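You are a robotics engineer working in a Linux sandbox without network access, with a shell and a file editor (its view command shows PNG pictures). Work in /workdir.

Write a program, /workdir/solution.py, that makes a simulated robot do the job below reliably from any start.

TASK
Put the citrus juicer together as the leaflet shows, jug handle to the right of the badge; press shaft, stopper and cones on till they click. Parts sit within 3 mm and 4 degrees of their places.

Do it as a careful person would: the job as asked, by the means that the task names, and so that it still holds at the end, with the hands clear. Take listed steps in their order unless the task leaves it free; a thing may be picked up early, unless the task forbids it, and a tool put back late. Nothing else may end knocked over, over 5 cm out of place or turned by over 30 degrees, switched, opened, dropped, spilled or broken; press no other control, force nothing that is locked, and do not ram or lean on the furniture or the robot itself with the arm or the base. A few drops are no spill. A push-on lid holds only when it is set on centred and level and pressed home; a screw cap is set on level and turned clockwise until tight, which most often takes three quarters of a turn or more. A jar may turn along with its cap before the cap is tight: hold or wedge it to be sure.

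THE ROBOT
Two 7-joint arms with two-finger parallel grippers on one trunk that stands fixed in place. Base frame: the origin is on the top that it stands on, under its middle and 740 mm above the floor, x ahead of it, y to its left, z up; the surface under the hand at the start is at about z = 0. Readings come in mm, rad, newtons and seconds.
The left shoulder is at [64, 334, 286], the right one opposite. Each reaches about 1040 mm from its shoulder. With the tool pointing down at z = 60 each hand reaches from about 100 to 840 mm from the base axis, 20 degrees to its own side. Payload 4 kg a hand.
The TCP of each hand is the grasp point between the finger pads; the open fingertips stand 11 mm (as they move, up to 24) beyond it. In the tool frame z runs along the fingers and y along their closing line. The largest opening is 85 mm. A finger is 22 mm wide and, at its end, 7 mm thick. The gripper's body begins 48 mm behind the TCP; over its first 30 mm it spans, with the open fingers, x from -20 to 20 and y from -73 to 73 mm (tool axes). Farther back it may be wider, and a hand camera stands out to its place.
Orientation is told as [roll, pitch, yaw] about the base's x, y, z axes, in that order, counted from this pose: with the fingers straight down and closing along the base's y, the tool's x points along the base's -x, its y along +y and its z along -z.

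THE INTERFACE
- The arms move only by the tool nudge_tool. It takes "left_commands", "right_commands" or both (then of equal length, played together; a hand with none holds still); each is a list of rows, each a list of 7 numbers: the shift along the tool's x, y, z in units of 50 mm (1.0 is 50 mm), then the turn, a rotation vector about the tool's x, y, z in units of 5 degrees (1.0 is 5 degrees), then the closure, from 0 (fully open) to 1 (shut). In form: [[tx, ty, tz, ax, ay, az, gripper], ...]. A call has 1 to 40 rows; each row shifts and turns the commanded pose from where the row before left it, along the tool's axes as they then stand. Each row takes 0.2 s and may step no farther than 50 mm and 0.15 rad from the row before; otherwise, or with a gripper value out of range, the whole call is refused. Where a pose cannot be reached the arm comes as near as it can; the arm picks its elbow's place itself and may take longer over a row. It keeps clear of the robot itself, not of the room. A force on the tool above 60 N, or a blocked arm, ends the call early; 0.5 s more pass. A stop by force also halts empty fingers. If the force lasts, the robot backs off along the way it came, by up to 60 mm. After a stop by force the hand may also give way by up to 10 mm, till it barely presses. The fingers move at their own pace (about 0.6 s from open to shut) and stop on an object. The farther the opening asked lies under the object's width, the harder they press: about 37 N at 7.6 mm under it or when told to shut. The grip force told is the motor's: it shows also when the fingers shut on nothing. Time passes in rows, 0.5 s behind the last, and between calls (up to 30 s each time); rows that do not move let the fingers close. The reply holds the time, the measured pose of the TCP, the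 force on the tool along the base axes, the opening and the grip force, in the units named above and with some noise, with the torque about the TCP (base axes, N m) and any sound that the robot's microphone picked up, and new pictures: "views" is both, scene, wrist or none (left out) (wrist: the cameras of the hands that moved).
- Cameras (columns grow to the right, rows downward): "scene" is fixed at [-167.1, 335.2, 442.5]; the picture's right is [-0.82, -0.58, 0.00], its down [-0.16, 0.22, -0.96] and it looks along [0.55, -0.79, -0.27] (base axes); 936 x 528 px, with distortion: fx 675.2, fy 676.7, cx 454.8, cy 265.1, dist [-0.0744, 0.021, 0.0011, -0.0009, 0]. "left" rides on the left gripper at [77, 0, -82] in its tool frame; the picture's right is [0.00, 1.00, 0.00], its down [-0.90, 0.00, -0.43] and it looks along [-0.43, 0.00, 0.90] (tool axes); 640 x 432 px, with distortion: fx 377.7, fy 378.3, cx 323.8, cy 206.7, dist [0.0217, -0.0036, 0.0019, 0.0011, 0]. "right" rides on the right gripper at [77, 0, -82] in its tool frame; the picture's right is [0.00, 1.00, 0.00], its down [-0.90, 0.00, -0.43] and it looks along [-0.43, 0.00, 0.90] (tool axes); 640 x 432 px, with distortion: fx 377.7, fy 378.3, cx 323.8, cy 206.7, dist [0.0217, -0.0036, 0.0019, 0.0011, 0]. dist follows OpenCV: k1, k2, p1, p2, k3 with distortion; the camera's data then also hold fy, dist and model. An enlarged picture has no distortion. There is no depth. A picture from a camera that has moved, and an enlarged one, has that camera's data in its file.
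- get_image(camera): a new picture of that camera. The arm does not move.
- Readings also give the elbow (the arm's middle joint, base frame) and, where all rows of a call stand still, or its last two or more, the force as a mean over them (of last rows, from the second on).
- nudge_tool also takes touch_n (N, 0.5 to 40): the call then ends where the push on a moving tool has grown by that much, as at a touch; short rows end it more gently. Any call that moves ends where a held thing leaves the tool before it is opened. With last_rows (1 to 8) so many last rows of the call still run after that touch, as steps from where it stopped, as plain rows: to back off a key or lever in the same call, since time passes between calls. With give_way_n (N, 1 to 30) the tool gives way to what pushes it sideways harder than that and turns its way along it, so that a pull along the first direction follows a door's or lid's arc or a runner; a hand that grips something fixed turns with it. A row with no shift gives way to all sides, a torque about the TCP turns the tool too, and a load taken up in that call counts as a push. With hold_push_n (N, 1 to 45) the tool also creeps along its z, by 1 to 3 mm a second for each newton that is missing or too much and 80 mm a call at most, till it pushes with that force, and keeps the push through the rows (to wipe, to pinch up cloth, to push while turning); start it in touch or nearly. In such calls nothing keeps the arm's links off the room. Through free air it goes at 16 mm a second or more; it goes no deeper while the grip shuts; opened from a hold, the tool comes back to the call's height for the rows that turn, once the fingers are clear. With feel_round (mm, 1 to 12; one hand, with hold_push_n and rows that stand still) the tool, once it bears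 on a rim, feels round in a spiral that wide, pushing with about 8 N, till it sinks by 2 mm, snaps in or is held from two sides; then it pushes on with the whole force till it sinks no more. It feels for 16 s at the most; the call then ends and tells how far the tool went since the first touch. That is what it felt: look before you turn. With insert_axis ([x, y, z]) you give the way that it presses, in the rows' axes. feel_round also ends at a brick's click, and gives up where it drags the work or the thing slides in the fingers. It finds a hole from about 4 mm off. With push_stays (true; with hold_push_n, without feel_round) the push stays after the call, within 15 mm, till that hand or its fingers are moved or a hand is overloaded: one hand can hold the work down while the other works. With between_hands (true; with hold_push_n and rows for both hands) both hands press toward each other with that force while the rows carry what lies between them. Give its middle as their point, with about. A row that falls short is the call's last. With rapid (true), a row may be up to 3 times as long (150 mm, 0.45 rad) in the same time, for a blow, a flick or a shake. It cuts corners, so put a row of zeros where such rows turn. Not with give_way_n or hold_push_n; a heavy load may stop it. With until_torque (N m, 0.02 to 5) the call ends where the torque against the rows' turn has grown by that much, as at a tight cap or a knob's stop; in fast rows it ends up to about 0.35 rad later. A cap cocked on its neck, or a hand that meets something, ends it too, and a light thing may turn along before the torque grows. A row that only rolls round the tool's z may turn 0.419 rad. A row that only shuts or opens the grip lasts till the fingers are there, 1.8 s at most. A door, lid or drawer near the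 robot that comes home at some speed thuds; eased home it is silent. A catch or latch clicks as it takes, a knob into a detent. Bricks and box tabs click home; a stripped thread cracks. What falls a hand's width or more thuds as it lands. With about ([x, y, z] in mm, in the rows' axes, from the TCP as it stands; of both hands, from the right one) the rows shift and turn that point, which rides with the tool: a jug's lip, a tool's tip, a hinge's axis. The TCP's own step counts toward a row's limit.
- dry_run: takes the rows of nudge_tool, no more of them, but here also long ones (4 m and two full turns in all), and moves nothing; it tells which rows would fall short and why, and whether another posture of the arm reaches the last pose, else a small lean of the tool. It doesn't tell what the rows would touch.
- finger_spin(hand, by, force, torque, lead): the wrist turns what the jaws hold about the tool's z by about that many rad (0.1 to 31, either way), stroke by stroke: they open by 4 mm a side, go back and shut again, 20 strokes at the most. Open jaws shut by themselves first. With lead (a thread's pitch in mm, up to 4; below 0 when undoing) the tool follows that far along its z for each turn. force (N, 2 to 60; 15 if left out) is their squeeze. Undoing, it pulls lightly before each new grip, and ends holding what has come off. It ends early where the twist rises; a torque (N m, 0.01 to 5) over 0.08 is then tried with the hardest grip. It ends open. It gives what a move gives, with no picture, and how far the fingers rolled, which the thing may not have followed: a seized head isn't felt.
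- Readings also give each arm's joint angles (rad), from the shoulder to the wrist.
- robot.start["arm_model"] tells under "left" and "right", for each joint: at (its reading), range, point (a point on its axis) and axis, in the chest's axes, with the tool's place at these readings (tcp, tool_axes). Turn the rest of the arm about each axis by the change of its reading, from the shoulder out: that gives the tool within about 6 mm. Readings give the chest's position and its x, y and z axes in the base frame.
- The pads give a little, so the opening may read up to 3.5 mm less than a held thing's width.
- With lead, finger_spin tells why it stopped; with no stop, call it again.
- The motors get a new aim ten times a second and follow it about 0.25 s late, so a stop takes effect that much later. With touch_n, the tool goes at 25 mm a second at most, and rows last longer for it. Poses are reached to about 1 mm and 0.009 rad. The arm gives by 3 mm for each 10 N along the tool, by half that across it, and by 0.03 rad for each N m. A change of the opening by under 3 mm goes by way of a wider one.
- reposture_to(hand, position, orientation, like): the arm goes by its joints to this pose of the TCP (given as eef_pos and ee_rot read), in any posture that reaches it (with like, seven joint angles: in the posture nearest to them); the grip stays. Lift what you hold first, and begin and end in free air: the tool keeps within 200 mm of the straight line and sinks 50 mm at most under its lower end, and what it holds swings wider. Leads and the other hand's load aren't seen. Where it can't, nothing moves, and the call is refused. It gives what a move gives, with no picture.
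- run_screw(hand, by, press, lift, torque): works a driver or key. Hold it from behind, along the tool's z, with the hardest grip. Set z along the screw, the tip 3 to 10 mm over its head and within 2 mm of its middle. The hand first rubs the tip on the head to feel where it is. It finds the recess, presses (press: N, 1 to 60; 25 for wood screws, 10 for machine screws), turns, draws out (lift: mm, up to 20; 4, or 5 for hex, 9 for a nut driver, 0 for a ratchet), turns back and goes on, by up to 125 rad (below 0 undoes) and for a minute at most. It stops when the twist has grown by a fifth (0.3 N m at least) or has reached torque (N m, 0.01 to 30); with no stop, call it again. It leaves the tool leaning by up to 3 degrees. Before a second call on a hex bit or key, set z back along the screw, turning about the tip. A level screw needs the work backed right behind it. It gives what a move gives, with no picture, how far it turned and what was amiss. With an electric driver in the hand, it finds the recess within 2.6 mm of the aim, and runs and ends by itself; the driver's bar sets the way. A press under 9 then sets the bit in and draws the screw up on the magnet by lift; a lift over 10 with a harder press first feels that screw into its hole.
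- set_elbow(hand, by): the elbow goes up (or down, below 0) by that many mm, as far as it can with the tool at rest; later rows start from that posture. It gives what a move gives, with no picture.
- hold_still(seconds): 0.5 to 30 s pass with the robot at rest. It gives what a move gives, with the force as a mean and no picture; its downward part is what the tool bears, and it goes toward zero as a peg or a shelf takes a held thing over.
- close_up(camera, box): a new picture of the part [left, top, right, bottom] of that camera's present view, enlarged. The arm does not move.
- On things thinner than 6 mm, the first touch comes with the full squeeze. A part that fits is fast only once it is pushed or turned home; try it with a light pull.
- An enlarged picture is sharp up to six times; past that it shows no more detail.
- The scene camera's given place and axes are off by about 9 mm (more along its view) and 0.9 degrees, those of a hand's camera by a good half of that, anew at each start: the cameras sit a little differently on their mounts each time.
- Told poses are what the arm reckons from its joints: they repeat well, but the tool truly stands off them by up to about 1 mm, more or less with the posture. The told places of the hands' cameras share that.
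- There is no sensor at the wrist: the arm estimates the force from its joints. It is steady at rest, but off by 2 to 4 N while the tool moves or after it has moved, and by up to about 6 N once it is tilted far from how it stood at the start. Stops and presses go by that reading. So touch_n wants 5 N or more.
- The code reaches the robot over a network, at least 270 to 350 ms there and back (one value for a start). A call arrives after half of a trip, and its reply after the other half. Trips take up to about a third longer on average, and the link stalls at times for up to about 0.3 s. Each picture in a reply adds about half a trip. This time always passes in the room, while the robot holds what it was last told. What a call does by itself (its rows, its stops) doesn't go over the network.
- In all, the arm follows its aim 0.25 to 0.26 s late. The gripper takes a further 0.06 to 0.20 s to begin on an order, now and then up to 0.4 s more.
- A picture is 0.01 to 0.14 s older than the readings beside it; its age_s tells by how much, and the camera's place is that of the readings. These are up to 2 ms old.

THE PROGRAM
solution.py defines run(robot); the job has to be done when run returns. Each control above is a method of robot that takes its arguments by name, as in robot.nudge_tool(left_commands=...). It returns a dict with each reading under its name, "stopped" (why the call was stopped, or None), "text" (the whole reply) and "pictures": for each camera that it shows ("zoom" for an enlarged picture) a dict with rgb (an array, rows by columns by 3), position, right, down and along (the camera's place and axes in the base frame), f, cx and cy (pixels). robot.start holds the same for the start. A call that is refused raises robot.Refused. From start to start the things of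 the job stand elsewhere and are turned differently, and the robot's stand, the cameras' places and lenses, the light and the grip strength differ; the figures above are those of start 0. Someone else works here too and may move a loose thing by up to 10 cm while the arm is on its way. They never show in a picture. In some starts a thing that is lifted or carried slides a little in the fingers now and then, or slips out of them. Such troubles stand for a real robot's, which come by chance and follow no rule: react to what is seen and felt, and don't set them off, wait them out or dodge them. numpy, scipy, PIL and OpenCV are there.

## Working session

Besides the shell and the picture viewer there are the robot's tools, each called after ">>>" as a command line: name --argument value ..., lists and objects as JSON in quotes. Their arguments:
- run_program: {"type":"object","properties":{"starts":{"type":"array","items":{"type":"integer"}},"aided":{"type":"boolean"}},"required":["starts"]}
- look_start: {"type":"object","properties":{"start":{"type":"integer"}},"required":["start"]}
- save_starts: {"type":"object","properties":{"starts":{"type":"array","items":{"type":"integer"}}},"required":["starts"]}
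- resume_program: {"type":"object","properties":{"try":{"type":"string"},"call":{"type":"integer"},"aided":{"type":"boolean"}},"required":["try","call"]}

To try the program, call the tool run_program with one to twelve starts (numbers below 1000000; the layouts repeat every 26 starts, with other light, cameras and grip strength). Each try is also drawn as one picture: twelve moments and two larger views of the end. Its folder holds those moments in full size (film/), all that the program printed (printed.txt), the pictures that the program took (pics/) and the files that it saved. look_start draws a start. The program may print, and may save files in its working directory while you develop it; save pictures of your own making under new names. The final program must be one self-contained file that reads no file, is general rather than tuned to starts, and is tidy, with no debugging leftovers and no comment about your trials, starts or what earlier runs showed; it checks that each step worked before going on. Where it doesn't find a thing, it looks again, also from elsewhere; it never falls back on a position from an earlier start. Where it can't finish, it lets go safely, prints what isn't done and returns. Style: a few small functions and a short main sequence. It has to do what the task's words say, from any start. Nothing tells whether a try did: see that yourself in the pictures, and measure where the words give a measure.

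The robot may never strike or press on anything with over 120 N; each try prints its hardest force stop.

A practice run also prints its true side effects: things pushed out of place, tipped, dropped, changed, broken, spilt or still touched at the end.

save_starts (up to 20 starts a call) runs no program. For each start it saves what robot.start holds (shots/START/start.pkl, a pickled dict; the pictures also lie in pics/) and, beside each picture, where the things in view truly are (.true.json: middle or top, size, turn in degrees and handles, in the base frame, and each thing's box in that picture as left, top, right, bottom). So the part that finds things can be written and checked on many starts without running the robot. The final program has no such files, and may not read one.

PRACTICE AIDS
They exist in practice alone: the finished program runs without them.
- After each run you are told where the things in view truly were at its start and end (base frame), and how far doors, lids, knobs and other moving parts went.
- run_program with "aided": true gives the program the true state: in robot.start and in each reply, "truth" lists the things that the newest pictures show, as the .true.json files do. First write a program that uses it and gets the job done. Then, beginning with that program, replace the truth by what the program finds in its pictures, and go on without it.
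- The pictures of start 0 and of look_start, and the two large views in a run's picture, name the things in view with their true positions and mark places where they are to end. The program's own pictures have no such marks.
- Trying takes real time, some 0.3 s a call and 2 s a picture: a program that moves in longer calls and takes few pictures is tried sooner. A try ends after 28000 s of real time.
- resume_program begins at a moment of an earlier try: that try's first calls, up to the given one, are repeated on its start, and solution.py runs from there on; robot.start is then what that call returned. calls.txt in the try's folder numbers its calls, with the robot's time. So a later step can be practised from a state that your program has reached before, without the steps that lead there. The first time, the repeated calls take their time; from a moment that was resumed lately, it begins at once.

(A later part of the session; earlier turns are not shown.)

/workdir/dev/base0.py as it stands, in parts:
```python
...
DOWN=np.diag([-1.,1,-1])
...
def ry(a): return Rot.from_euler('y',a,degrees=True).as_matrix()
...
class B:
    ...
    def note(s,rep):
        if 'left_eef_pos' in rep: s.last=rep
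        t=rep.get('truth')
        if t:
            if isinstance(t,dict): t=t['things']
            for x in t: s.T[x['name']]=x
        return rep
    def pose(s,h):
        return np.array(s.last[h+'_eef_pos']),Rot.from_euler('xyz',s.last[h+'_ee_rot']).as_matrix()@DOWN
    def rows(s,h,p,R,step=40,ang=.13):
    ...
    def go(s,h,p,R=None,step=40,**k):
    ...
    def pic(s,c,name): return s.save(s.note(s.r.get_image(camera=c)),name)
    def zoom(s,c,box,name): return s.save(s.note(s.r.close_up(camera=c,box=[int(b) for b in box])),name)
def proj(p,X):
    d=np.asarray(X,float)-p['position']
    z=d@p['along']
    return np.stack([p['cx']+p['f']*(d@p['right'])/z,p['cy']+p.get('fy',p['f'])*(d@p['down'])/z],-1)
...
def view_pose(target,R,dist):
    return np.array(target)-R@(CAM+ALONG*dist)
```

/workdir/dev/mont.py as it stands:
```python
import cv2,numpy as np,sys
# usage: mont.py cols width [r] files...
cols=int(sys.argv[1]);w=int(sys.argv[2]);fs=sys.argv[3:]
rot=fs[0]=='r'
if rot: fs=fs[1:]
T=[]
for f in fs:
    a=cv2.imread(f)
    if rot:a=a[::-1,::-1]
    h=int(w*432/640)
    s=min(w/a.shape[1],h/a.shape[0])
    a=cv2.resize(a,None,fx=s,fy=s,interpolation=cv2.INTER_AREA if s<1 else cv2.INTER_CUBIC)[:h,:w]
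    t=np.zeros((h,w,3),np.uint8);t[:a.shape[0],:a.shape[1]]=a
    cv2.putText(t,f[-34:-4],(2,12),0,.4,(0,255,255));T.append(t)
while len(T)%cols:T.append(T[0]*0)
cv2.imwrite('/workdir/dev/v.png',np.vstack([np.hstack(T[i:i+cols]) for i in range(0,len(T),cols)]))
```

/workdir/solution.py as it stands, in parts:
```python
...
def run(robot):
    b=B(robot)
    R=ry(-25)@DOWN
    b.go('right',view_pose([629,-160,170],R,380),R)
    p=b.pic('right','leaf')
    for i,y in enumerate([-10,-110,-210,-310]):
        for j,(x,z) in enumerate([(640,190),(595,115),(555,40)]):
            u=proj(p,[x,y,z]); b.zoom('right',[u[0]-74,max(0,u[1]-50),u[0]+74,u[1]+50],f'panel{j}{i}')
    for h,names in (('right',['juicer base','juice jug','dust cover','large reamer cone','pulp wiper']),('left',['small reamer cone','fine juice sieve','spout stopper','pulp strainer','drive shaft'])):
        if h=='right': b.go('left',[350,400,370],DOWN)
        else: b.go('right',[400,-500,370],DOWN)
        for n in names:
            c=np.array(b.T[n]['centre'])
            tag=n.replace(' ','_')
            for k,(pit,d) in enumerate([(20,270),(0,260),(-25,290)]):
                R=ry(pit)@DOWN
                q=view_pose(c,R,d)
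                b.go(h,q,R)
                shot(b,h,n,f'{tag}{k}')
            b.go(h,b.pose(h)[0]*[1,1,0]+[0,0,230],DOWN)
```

View /workdir/dev/v.png

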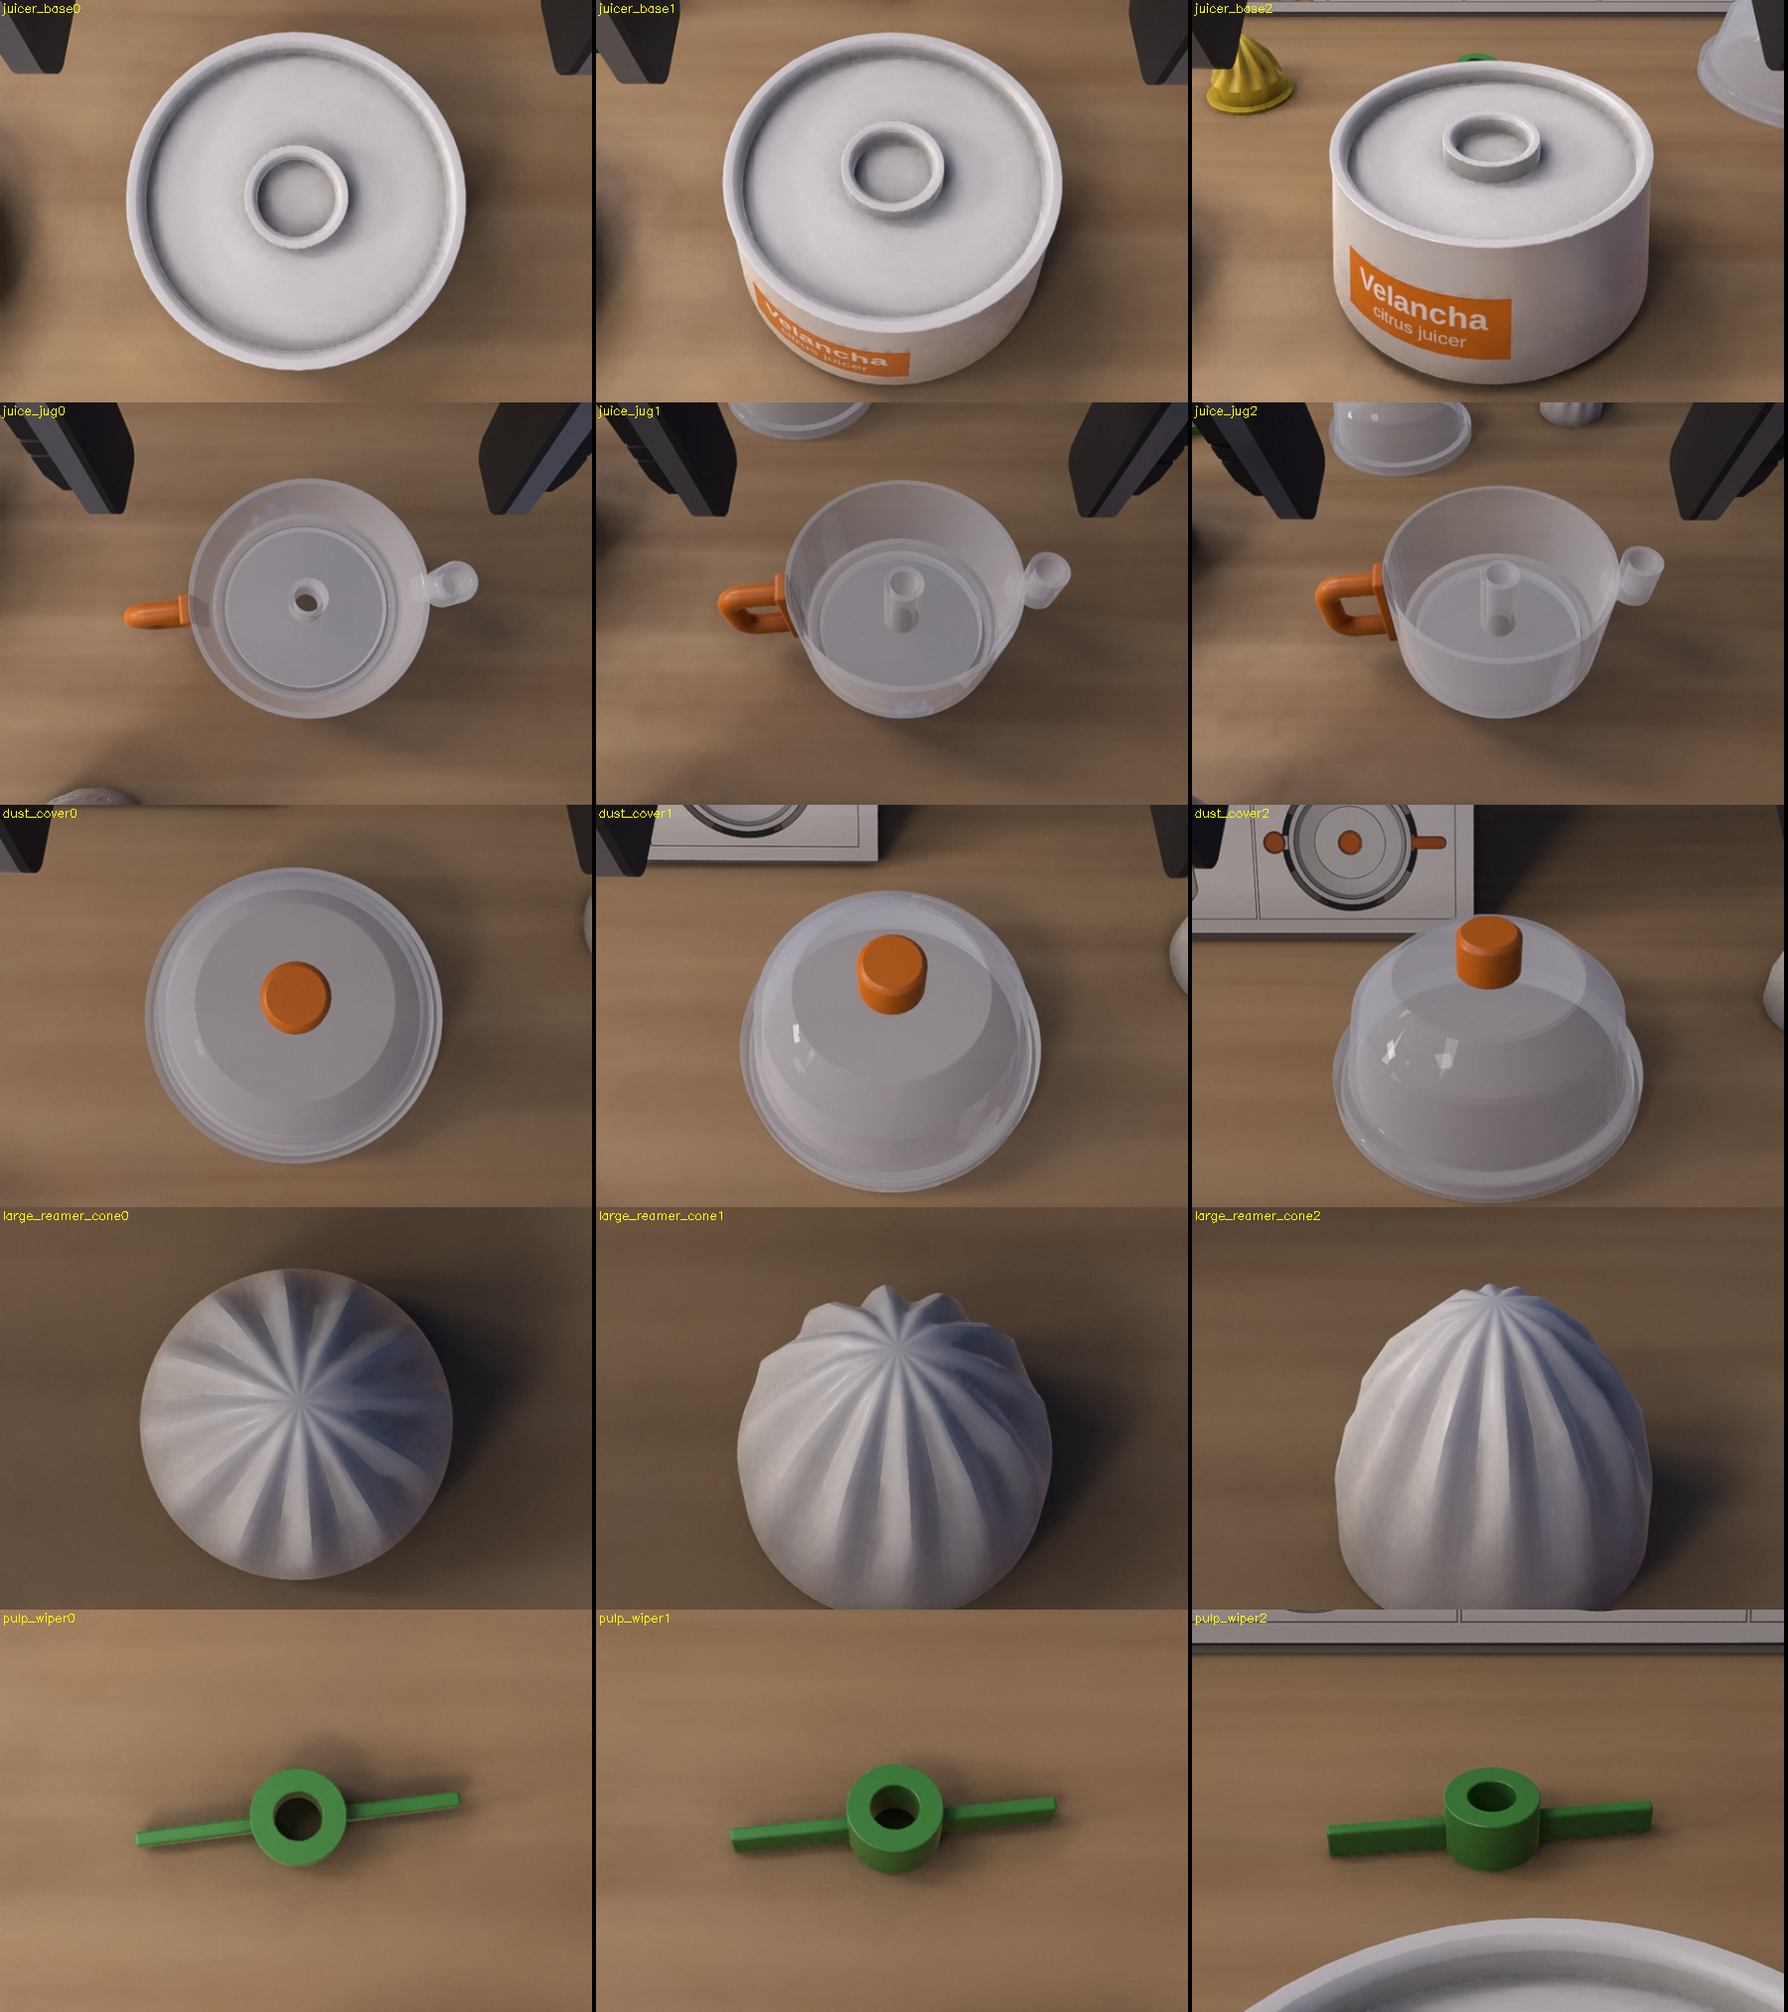

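```bash
cd /workdir; python3 - <<'E'
s=open('dev/base0.py').read()
s=s.replace("""        return rep
    def hand""","""        for l in rep['text'].split('\\n'):
            if not l.startswith(('time','left_','right_','chest','left joints','right joints')): print('   !',l)
        print('    q',rep[h+'_joint angles'],'elbow',rep[h+'_elbow'])
        return rep
    def hand""")
open('dev/base0.py','w').write(s)
E
cat dev/base0.py > solution.py; cat >> solution.py <<'E'
def shot(b,h,name,tag):
    t=b.T[name]; c=np.array(t['centre'])
    p=b.pic(h,f'{tag}_w')
    H,W=p['rgb'].shape[:2]
    u=proj(p,c); d=np.linalg.norm(c-p['position'])
    r=max(H/12,p['f']*max(t['size'])*.66/d)
    box=[max(0,u[0]-r*W/H),max(0,u[1]-r),min(W,u[0]+r*W/H),min(H,u[1]+r)]
    try: b.zoom(h,box,tag)
    except Exception as e: print(e)
def run(robot):
    b=B(robot)
    b.go('right',[400,-500,370],DOWN)
    for n in list(b.T)[:10]: shot(b,'scene',n,n.replace(' ','_')+'_s')
    b.go('left',[350,400,370],DOWN)
    print(robot.dry_run(left_commands=b.rows('left',[441.6,-30,185.4],ry(20)@DOWN)))
    b.go('left',[441.6,-30,185.4],ry(20)@DOWN)
    b.go('left',[350,400,370],DOWN)
    b.go('left',[350,650,370],DOWN)
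    h='right'
    for n in ['small reamer cone','fine juice sieve','spout stopper','pulp strainer','drive shaft']:
            c=np.array(b.T[n]['centre'])
            tag=n.replace(' ','_')
            for k,(pit,d) in enumerate([(20,270),(0,260),(-25,290)]):
                R=ry(pit)@DOWN
                q=view_pose(c,R,d)
                b.go(h,q,R)
                shot(b,h,n,f'{tag}{k}')
            b.go(h,b.pose(h)[0]*[1,1,0]+[0,0,230],DOWN)
E
```

```text
(no output)
```

>>> run_program --starts '[1]' --aided true

```text
start 1: the program ran to its end; ended at 81 s after 76 calls; force stops 0; side effects: none; picture: runs/007_start1/film.png
truly, at the start (base frame, mm): juicer base middle [273.0, -177.0, 35.0], turned -115.0 degrees; juice jug middle [217.0, -454.0, 35.0], turned 96.0 degrees; fine juice sieve middle [250.0, 20.0, 14.0], turned 144.0 degrees; pulp strainer middle [457.0, 195.0, 17.0], turned -139.0 degrees; pulp wiper middle [434.0, -170.0, 8.0], turned -83.0 degrees; dust cover middle [438.0, -377.0, 37.0], turned -106.0 degrees; drive shaft middle [305.0, 211.0, 52.0], turned 130.0 degrees; spout stopper middle [461.0, 79.0, 11.0], turned 13.0 degrees; small reamer cone middle [423.0, -30.0, 20.0], turned -81.0 degrees; large reamer cone middle [479.0, -534.0, 27.0], turned -24.0 degrees; juicer leaflet middle [629.0, -160.0, 133.0], turned -90.0 degrees; press spindle middle [325.0, 335.0, 31.0], turned -90.0 degrees; spindle holder middle [325.0, 335.0, 15.0], turned -90.0 degrees
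truly, at the end (base frame, mm): juicer base middle [273.0, -177.0, 35.0], turned -115.0 degrees; juice jug middle [217.0, -454.0, 35.0], turned 96.0 degrees; fine juice sieve middle [250.0, 20.0, 14.0], turned 144.0 degrees; pulp strainer middle [457.0, 195.0, 17.0], turned -139.0 degrees; pulp wiper middle [434.0, -170.0, 8.0], turned -83.0 degrees; dust cover middle [438.0, -377.0, 37.0], turned -106.0 degrees; drive shaft middle [305.0, 211.0, 52.0], turned 130.0 degrees; spout stopper middle [461.0, 79.0, 11.0], turned 13.0 degrees; small reamer cone middle [423.0, -30.0, 20.0], turned -81.0 degrees; large reamer cone middle [479.0, -534.0, 27.0], turned -24.0 degrees; press spindle middle [325.0, 335.0, 31.0], turned -90.0 degrees; spindle holder middle [325.0, 335.0, 15.0], turned -90.0 degrees; thumb nut middle [235.0, 415.0, 7.0], turned -90.0 degrees; wooden leg middle [300.0, 420.0, 30.0], turned -90.0 degrees; thumb nut middle [235.0, 480.0, 7.0], turned -90.0 degrees; wooden leg middle [300.0, 480.0, 30.0], turned -90.0 degrees
30.2  19.8 230. ] -> [131.3  20.  230.2] angerr 0.007 None F [-1.0, 0.3, -1.2] w 85.2
    q [0.557, 0.38, -1.066, 1.873, 0.37, 1.1, 1.382] elbow [193.0, -257.9, 679.1]
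go right [479.6  79.  176.4] -> [480.   77.7 175.6] angerr 0.008 None F [-0.9, -0.6, 1.5] w 85.2
    q [0.436, 1.126, -0.874, 0.682, 0.482, 1.751, 2.178] elbow [405.8, -178.0, 471.1]
go right [426.2  79.  163.8] -> [425.9  79.4 163.3] angerr 0.008 None F [0.4, 0.2, 0.2] w 85.2
    q [0.419, 0.845, -0.852, 1.325, 0.644, 1.248, 1.838] elbow [347.9, -210.0, 569.2]
go right [341.8  79.  153.9] -> [342.   79.1 154.9] angerr 0.004 None F [0.1, 1.3, -0.4] w 85.2
    q [0.778, 0.616, -0.651, 1.796, 0.993, 0.99, 1.185] elbow [235.1, -167.0, 632.0]
go right [342.   79.1 230. ] -> [341.8  79.5 230.2] angerr 0.004 None F [0.8, 0.3, 0.2] w 85.2
    q [0.469, 0.668, -0.89, 1.414, 0.522, 1.306, 1.749] elbow [293.0, -221.0, 618.9]
go right [475.6 195.  182.4] -> [458.2 179.9 188.3] angerr 0.044 None F [-1.7, -0.2, -1.6] w 85.2
   ! right hand out of reach, approached as far as the arm can: row 5 (row 5: joint 4, 6 at its end (1 is at the shoulder); short by 23.0 mm and 0.052 rad)
    q [0.789, 1.293, -0.787, 0.056, 0.529, 2.004, 2.227] elbow [348.9, -48.9, 405.2]
go right [422.2 195.  169.8] -> [421.8 194.4 169.8] angerr 0.002 None F [1.2, -0.5, 0.7] w 85.2
    q [0.712, 1.005, -0.744, 0.864, 0.613, 1.447, 1.887] elbow [331.9, -104.0, 514.9]
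go right [337.8 195.  159.9] -> [338.6 195.7 159.3] angerr 0.005 None F [-0.9, -0.4, 0.0] w 85.2
    q [1.007, 0.791, -0.539, 1.382, 0.913, 1.152, 1.309] elbow [224.0, -82.9, 583.9]
go right [338.6 195.7 230. ] -> [338.8 195.3 229.7] angerr 0.012 None F [0.2, 1.2, -0.2] w 85.2
    q [0.777, 0.853, -0.756, 0.986, 0.541, 1.475, 1.763] elbow [288.9, -115.2, 566.1]
go right [323.6 211.  217.4] -> [323.4 211.5 218.2] angerr 0.004 None F [1.5, -1.5, -0.4] w 85.2
    q [0.754, 1.051, -0.829, 0.677, 0.367, 1.702, 1.88] elbow [329.0, -87.0, 498.8]
go right [270.2 211.  204.8] -> [269.2 210.8 203.8] angerr 0.006 None F [-1.4, 1.1, -0.8] w 85.2
    q [0.859, 0.843, -0.768, 1.112, 0.552, 1.382, 1.593] elbow [269.1, -99.0, 569.0]
go right [185.8 211.  194.9] -> [187.2 211.1 194.9] angerr 0.007 None F [0.4, 1.8, 0.1] w 85.2
    q [1.271, 0.747, -0.571, 1.349, 0.84, 1.333, 1.122] elbow [150.0, -61.0, 597.1]
go right [187.2 211.1 230. ] -> [186.7 211.3 230.7] angerr 0.008 None F [-2.1, 0.3, -1.0] w 85.2
    q [0.969, 0.759, -0.771, 1.18, 0.51, 1.382, 1.459] elbow [227.9, -98.1, 594.0]
```

```bash
cd /workdir/runs/007_start1; head -16 printed.txt | cut -c1-900; python3 ../../dev/mont.py 3 560 r small_reamer_cone?.png fine_juice_sieve?.png spout_stopper?.png pulp_strainer?.png drive_shaft?.png
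```

```text
go right [ 400 -500  370] -> [ 399.6 -500.8  370. ] angerr 0.005 None F [0.1, -0.2, 0.7] w 85.2
    q [-1.374, 0.609, -1.634, 1.454, 0.611, 1.702, 2.962] elbow [94.1, -563.0, 635.2]
go left [350 400 370] -> [349.5 400.2 369.4] angerr 0.005 None F [0.1, -2.4, -0.9] w 85.2
    q [1.262, -0.267, 1.208, 1.719, 0.244, 1.52, 3.061] elbow [36.8, 433.0, 692.9]
{'stopped': None, 'text': 'left hand would fall short: row 10, 11, 12 (row 10: joint 1 at its end (1 is at the shoulder); short by 5.0 mm and 0.0 rad; another posture of the arm reaches the last pose)', 'left hand would fall short': 'row 10, 11, 12 (row 10: joint 1 at its end (1 is at the shoulder); short by 5.0 mm and 0.0 rad; another posture of the arm reaches the last pose)', 'truth': [{'name': 'juicer base', 'centre': [273.0, -177.0, 35.0], 'size': [138.0, 138.0, 70.0], 'yaw': -115.0, 'tilt': 0, 'foot_top_z': [0.0, 70.0]}, {'name': 'juice jug', 'centre': [217.0, -454.0, 35.0], 'size': [188.0, 120.0, 70.0], 'yaw': 96.0, 'tilt': 0, 'foot_top_z': [0.0, 70.0], 'handles': [[208.0, -369.0, 41.0]]}, {'name': 'fine juice sieve', 'centre': [250.0, 20.0, 14.0], 'size': [126.0, 126.0, 27.0], 'yaw': 144.0, 'tilt': 0, 'foot_top_z': [0.0, 27.0]}, {'name': 'pulp strainer', 'centre': [457.0, 195.0, 
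go left [441.6 -30.  185.4] -> [425.6  47.2 216.8] angerr 0.064 None F [1.4, -0.2, -1.1] w 85.2
   ! left hand out of reach, approached as far as the arm can: row 10 (row 10: joint 1 at its end (1 is at the shoulder); short by 5.0 mm and 0.0 rad)
    q [3.06, -1.087, 1.604, 1.367, 0.815, 1.714, 1.815] elbow [428.9, 347.9, 487.0]
go left [350 400 370] -> [350.5 400.6 370.5] angerr 0.005 None F [1.1, -0.8, -0.9] w 85.2
    q [1.792, -0.763, 1.014, 1.709, 0.649, 1.838, 2.407] elbow [130.9, 607.9, 594.1]
go left [350 650 370] -> [350.8 648.9 369.8] angerr 0.009 None F [0.2, 0.8, -1.5] w 85.2
    q [1.59, -0.969, 1.134, 1.353, 1.011, 2.053, 3.06] elbow [75.9, 673.1, 529.1]
go right [441.6 -30.  185.4] -> [442.8 -29.9 187.2] angerr 0.005 None F [-0.8, -0.8, -0.4] w 85.2
    q [0.098, 0.972, -1.066, 1.204, 0.524, 1.569, 2.093] elbow [404.0, -305.1, 528.1]
go right [388.2 -30.  172.8] -> [388.3 -29.2 172.1] angerr 0.004 None F [-0.1, 1.6, 0.6] w 85.2
    q [0.091, 0.723, -1.077, 1.695, 0.686, 1.154, 1.782] elbow [334.0, -314.0, 605.0]
```

View /workdir/dev/v.png

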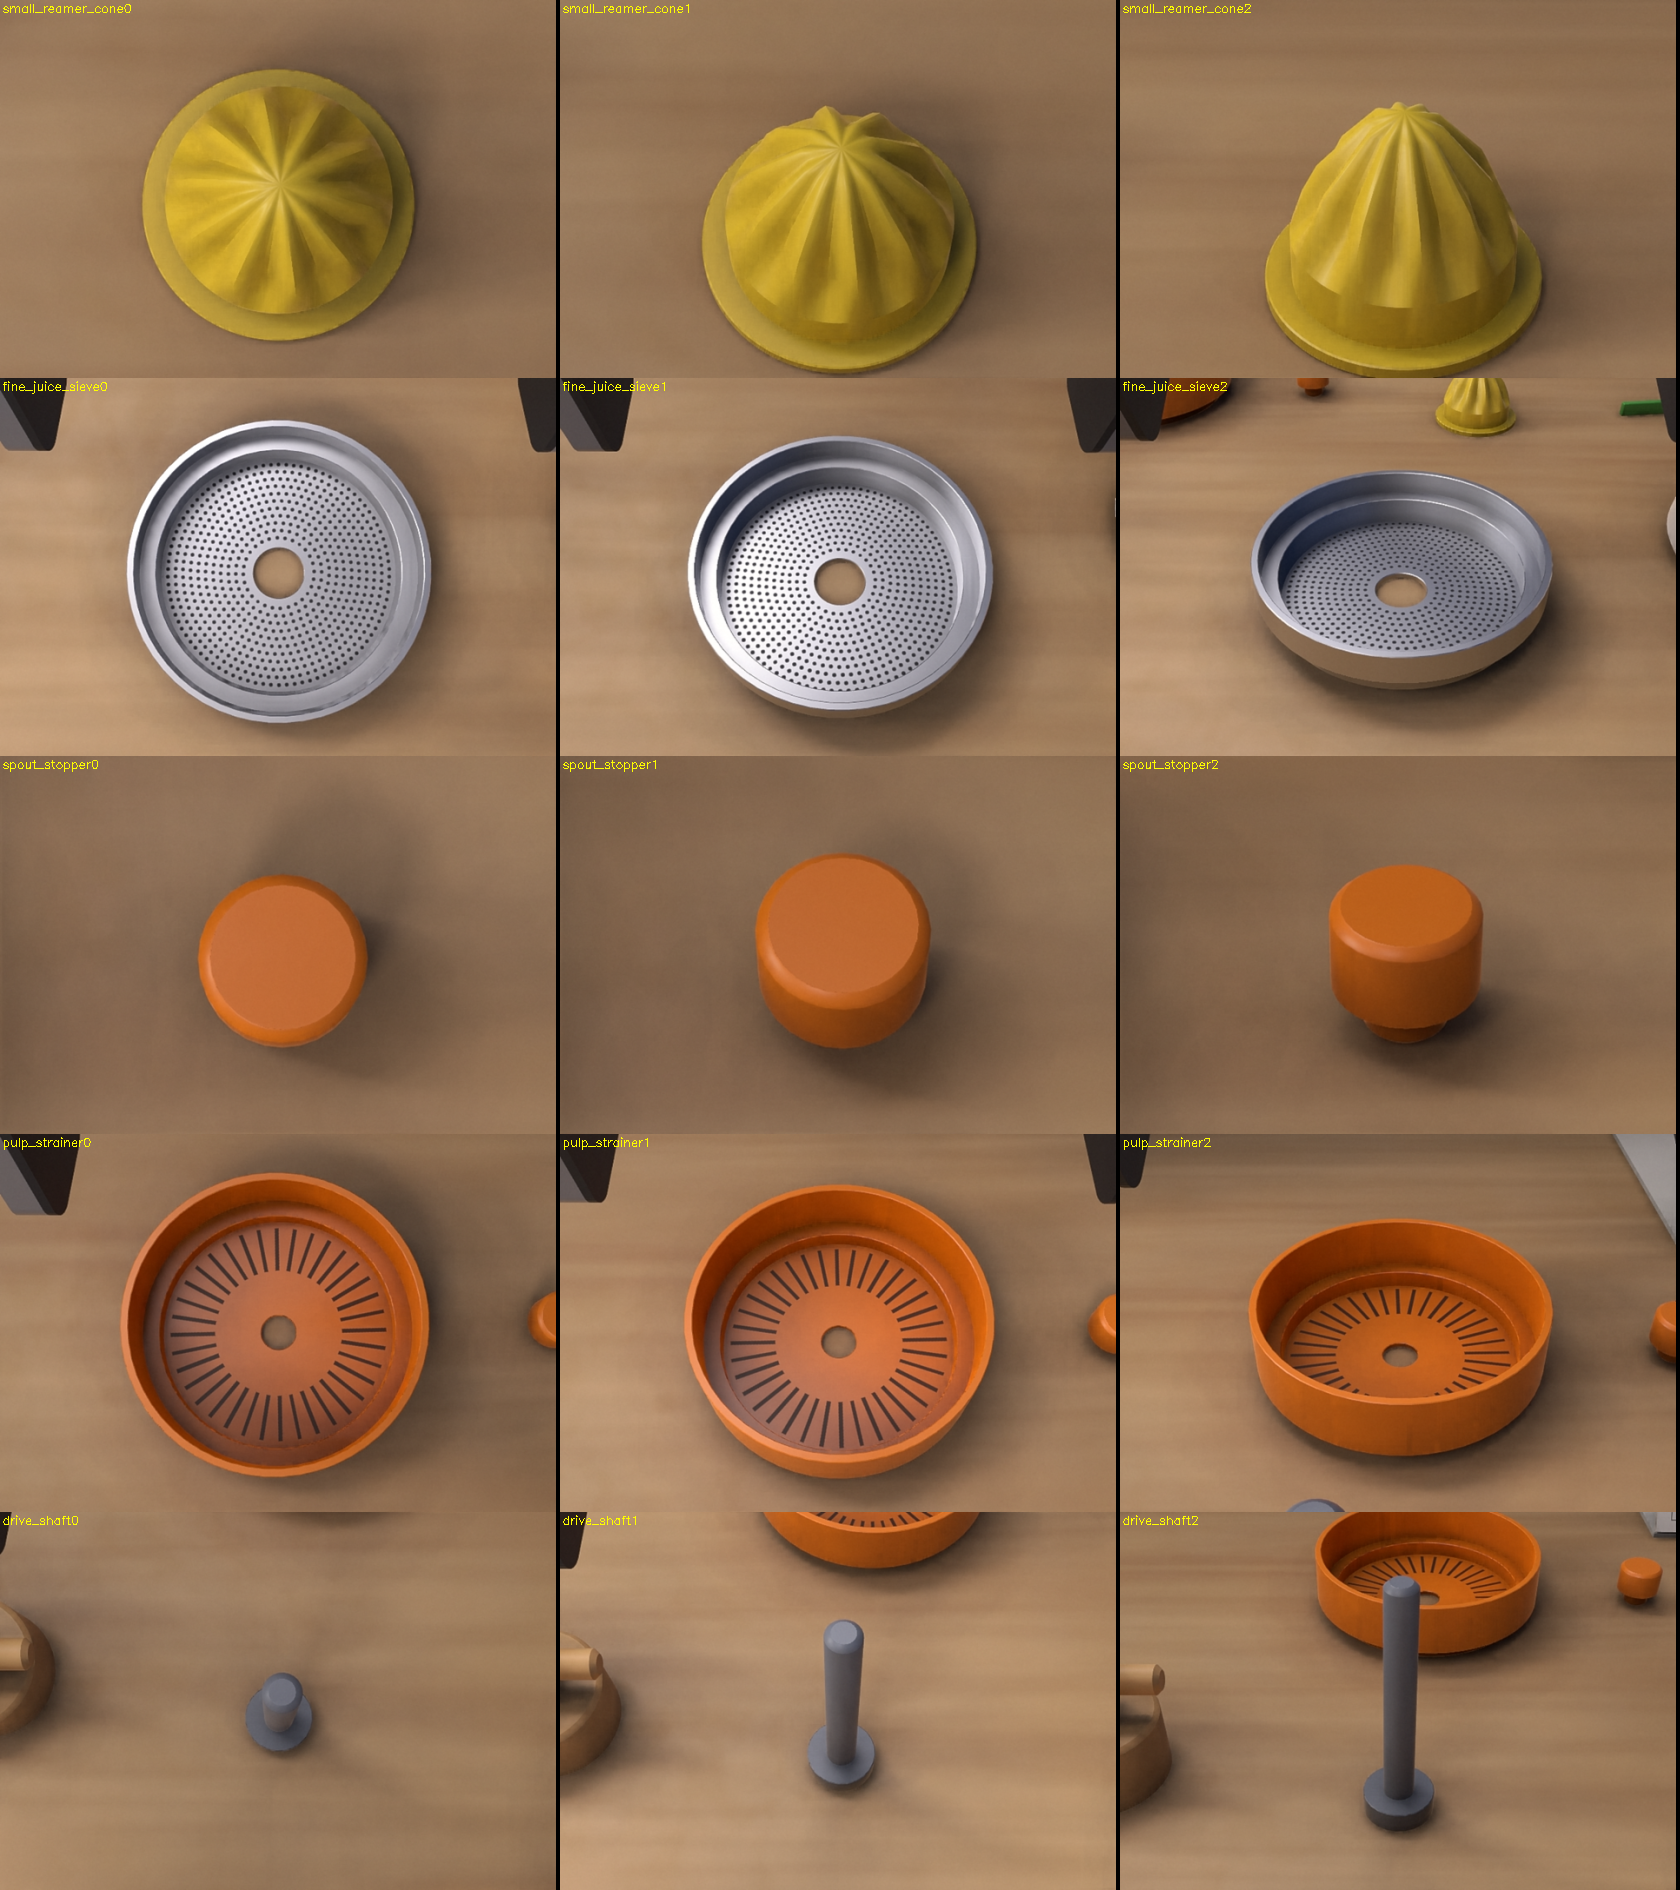

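```bash
cd /workdir; python3 dev/mont.py 5 380 r $(for i in $(seq 1 25); do echo shots/$i/pics/000_right.png; done)
```

```text
(no output)
```

View /workdir/dev/v.png

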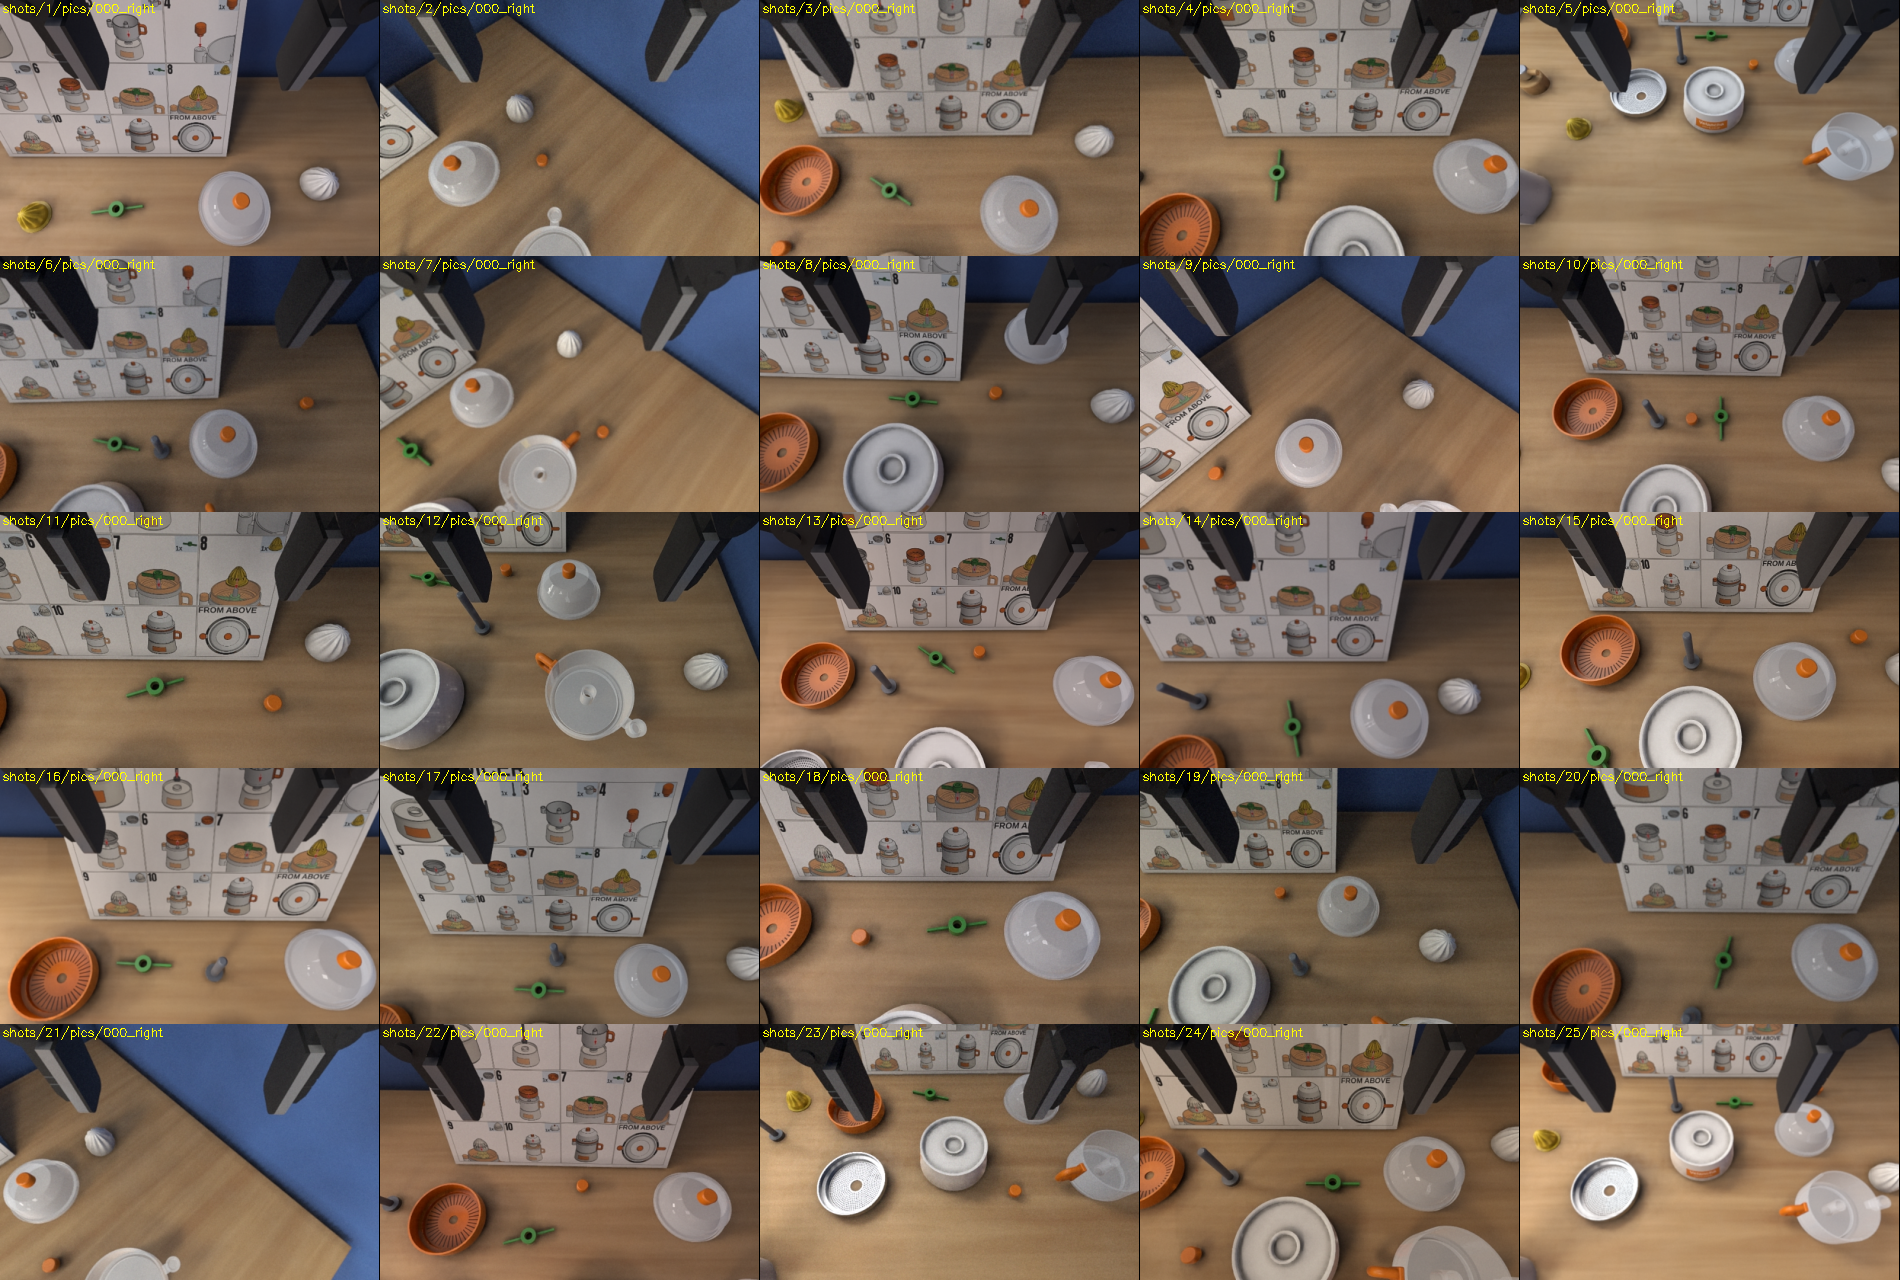

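View /workdir/runs/007_start1/film.png

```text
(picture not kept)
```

```bash
cd /workdir; python3 dev/mont.py 3 620 $(for i in 2 7 11 12 17 22; do echo shots/$i/pics/000_scene.png; done); python3 -c "
import pickle
for s in range(26):
    p=pickle.load(open(f'shots/{s}/start.pkl','rb'))['pictures']
    print(s,[(p[c]['rgb'].shape[:2],p[c]['f'],p[c]['cx'],p[c]['cy'],p[c]['dist'][0].item()) for c in ('left','right','scene')]) if s<8 else 0
"
```

```text
0 [((432, 640), 377.7, 323.8, 206.7, 0.0217), ((432, 640), 377.7, 323.8, 206.7, 0.0217), ((528, 936), 675.2, 454.8, 265.1, -0.0744)]
1 [((432, 640), 377.7, 323.8, 206.7, 0.0217), ((432, 640), 377.7, 323.8, 206.7, 0.0217), ((528, 936), 675.2, 454.8, 265.1, -0.0744)]
2 [((432, 640), 377.7, 323.8, 206.7, 0.0217), ((432, 640), 377.7, 323.8, 206.7, 0.0217), ((528, 936), 675.2, 454.8, 265.1, -0.0744)]
3 [((432, 640), 377.7, 323.8, 206.7, 0.0217), ((432, 640), 377.7, 323.8, 206.7, 0.0217), ((528, 936), 675.2, 454.8, 265.1, -0.0744)]
4 [((432, 640), 377.7, 323.8, 206.7, 0.0217), ((432, 640), 377.7, 323.8, 206.7, 0.0217), ((528, 936), 675.2, 454.8, 265.1, -0.0744)]
5 [((432, 640), 377.7, 323.8, 206.7, 0.0217), ((432, 640), 377.7, 323.8, 206.7, 0.0217), ((528, 936), 675.2, 454.8, 265.1, -0.0744)]
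6 [((432, 640), 377.7, 323.8, 206.7, 0.0217), ((432, 640), 377.7, 323.8, 206.7, 0.0217), ((528, 936), 675.2, 454.8, 265.1, -0.0744)]
7 [((432, 640), 377.7, 323.8, 206.7, 0.0217), ((432, 640), 377.7, 323.8, 206.7, 0.0217), ((528, 936), 675.2, 454.8, 265.1, -0.0744)]
```

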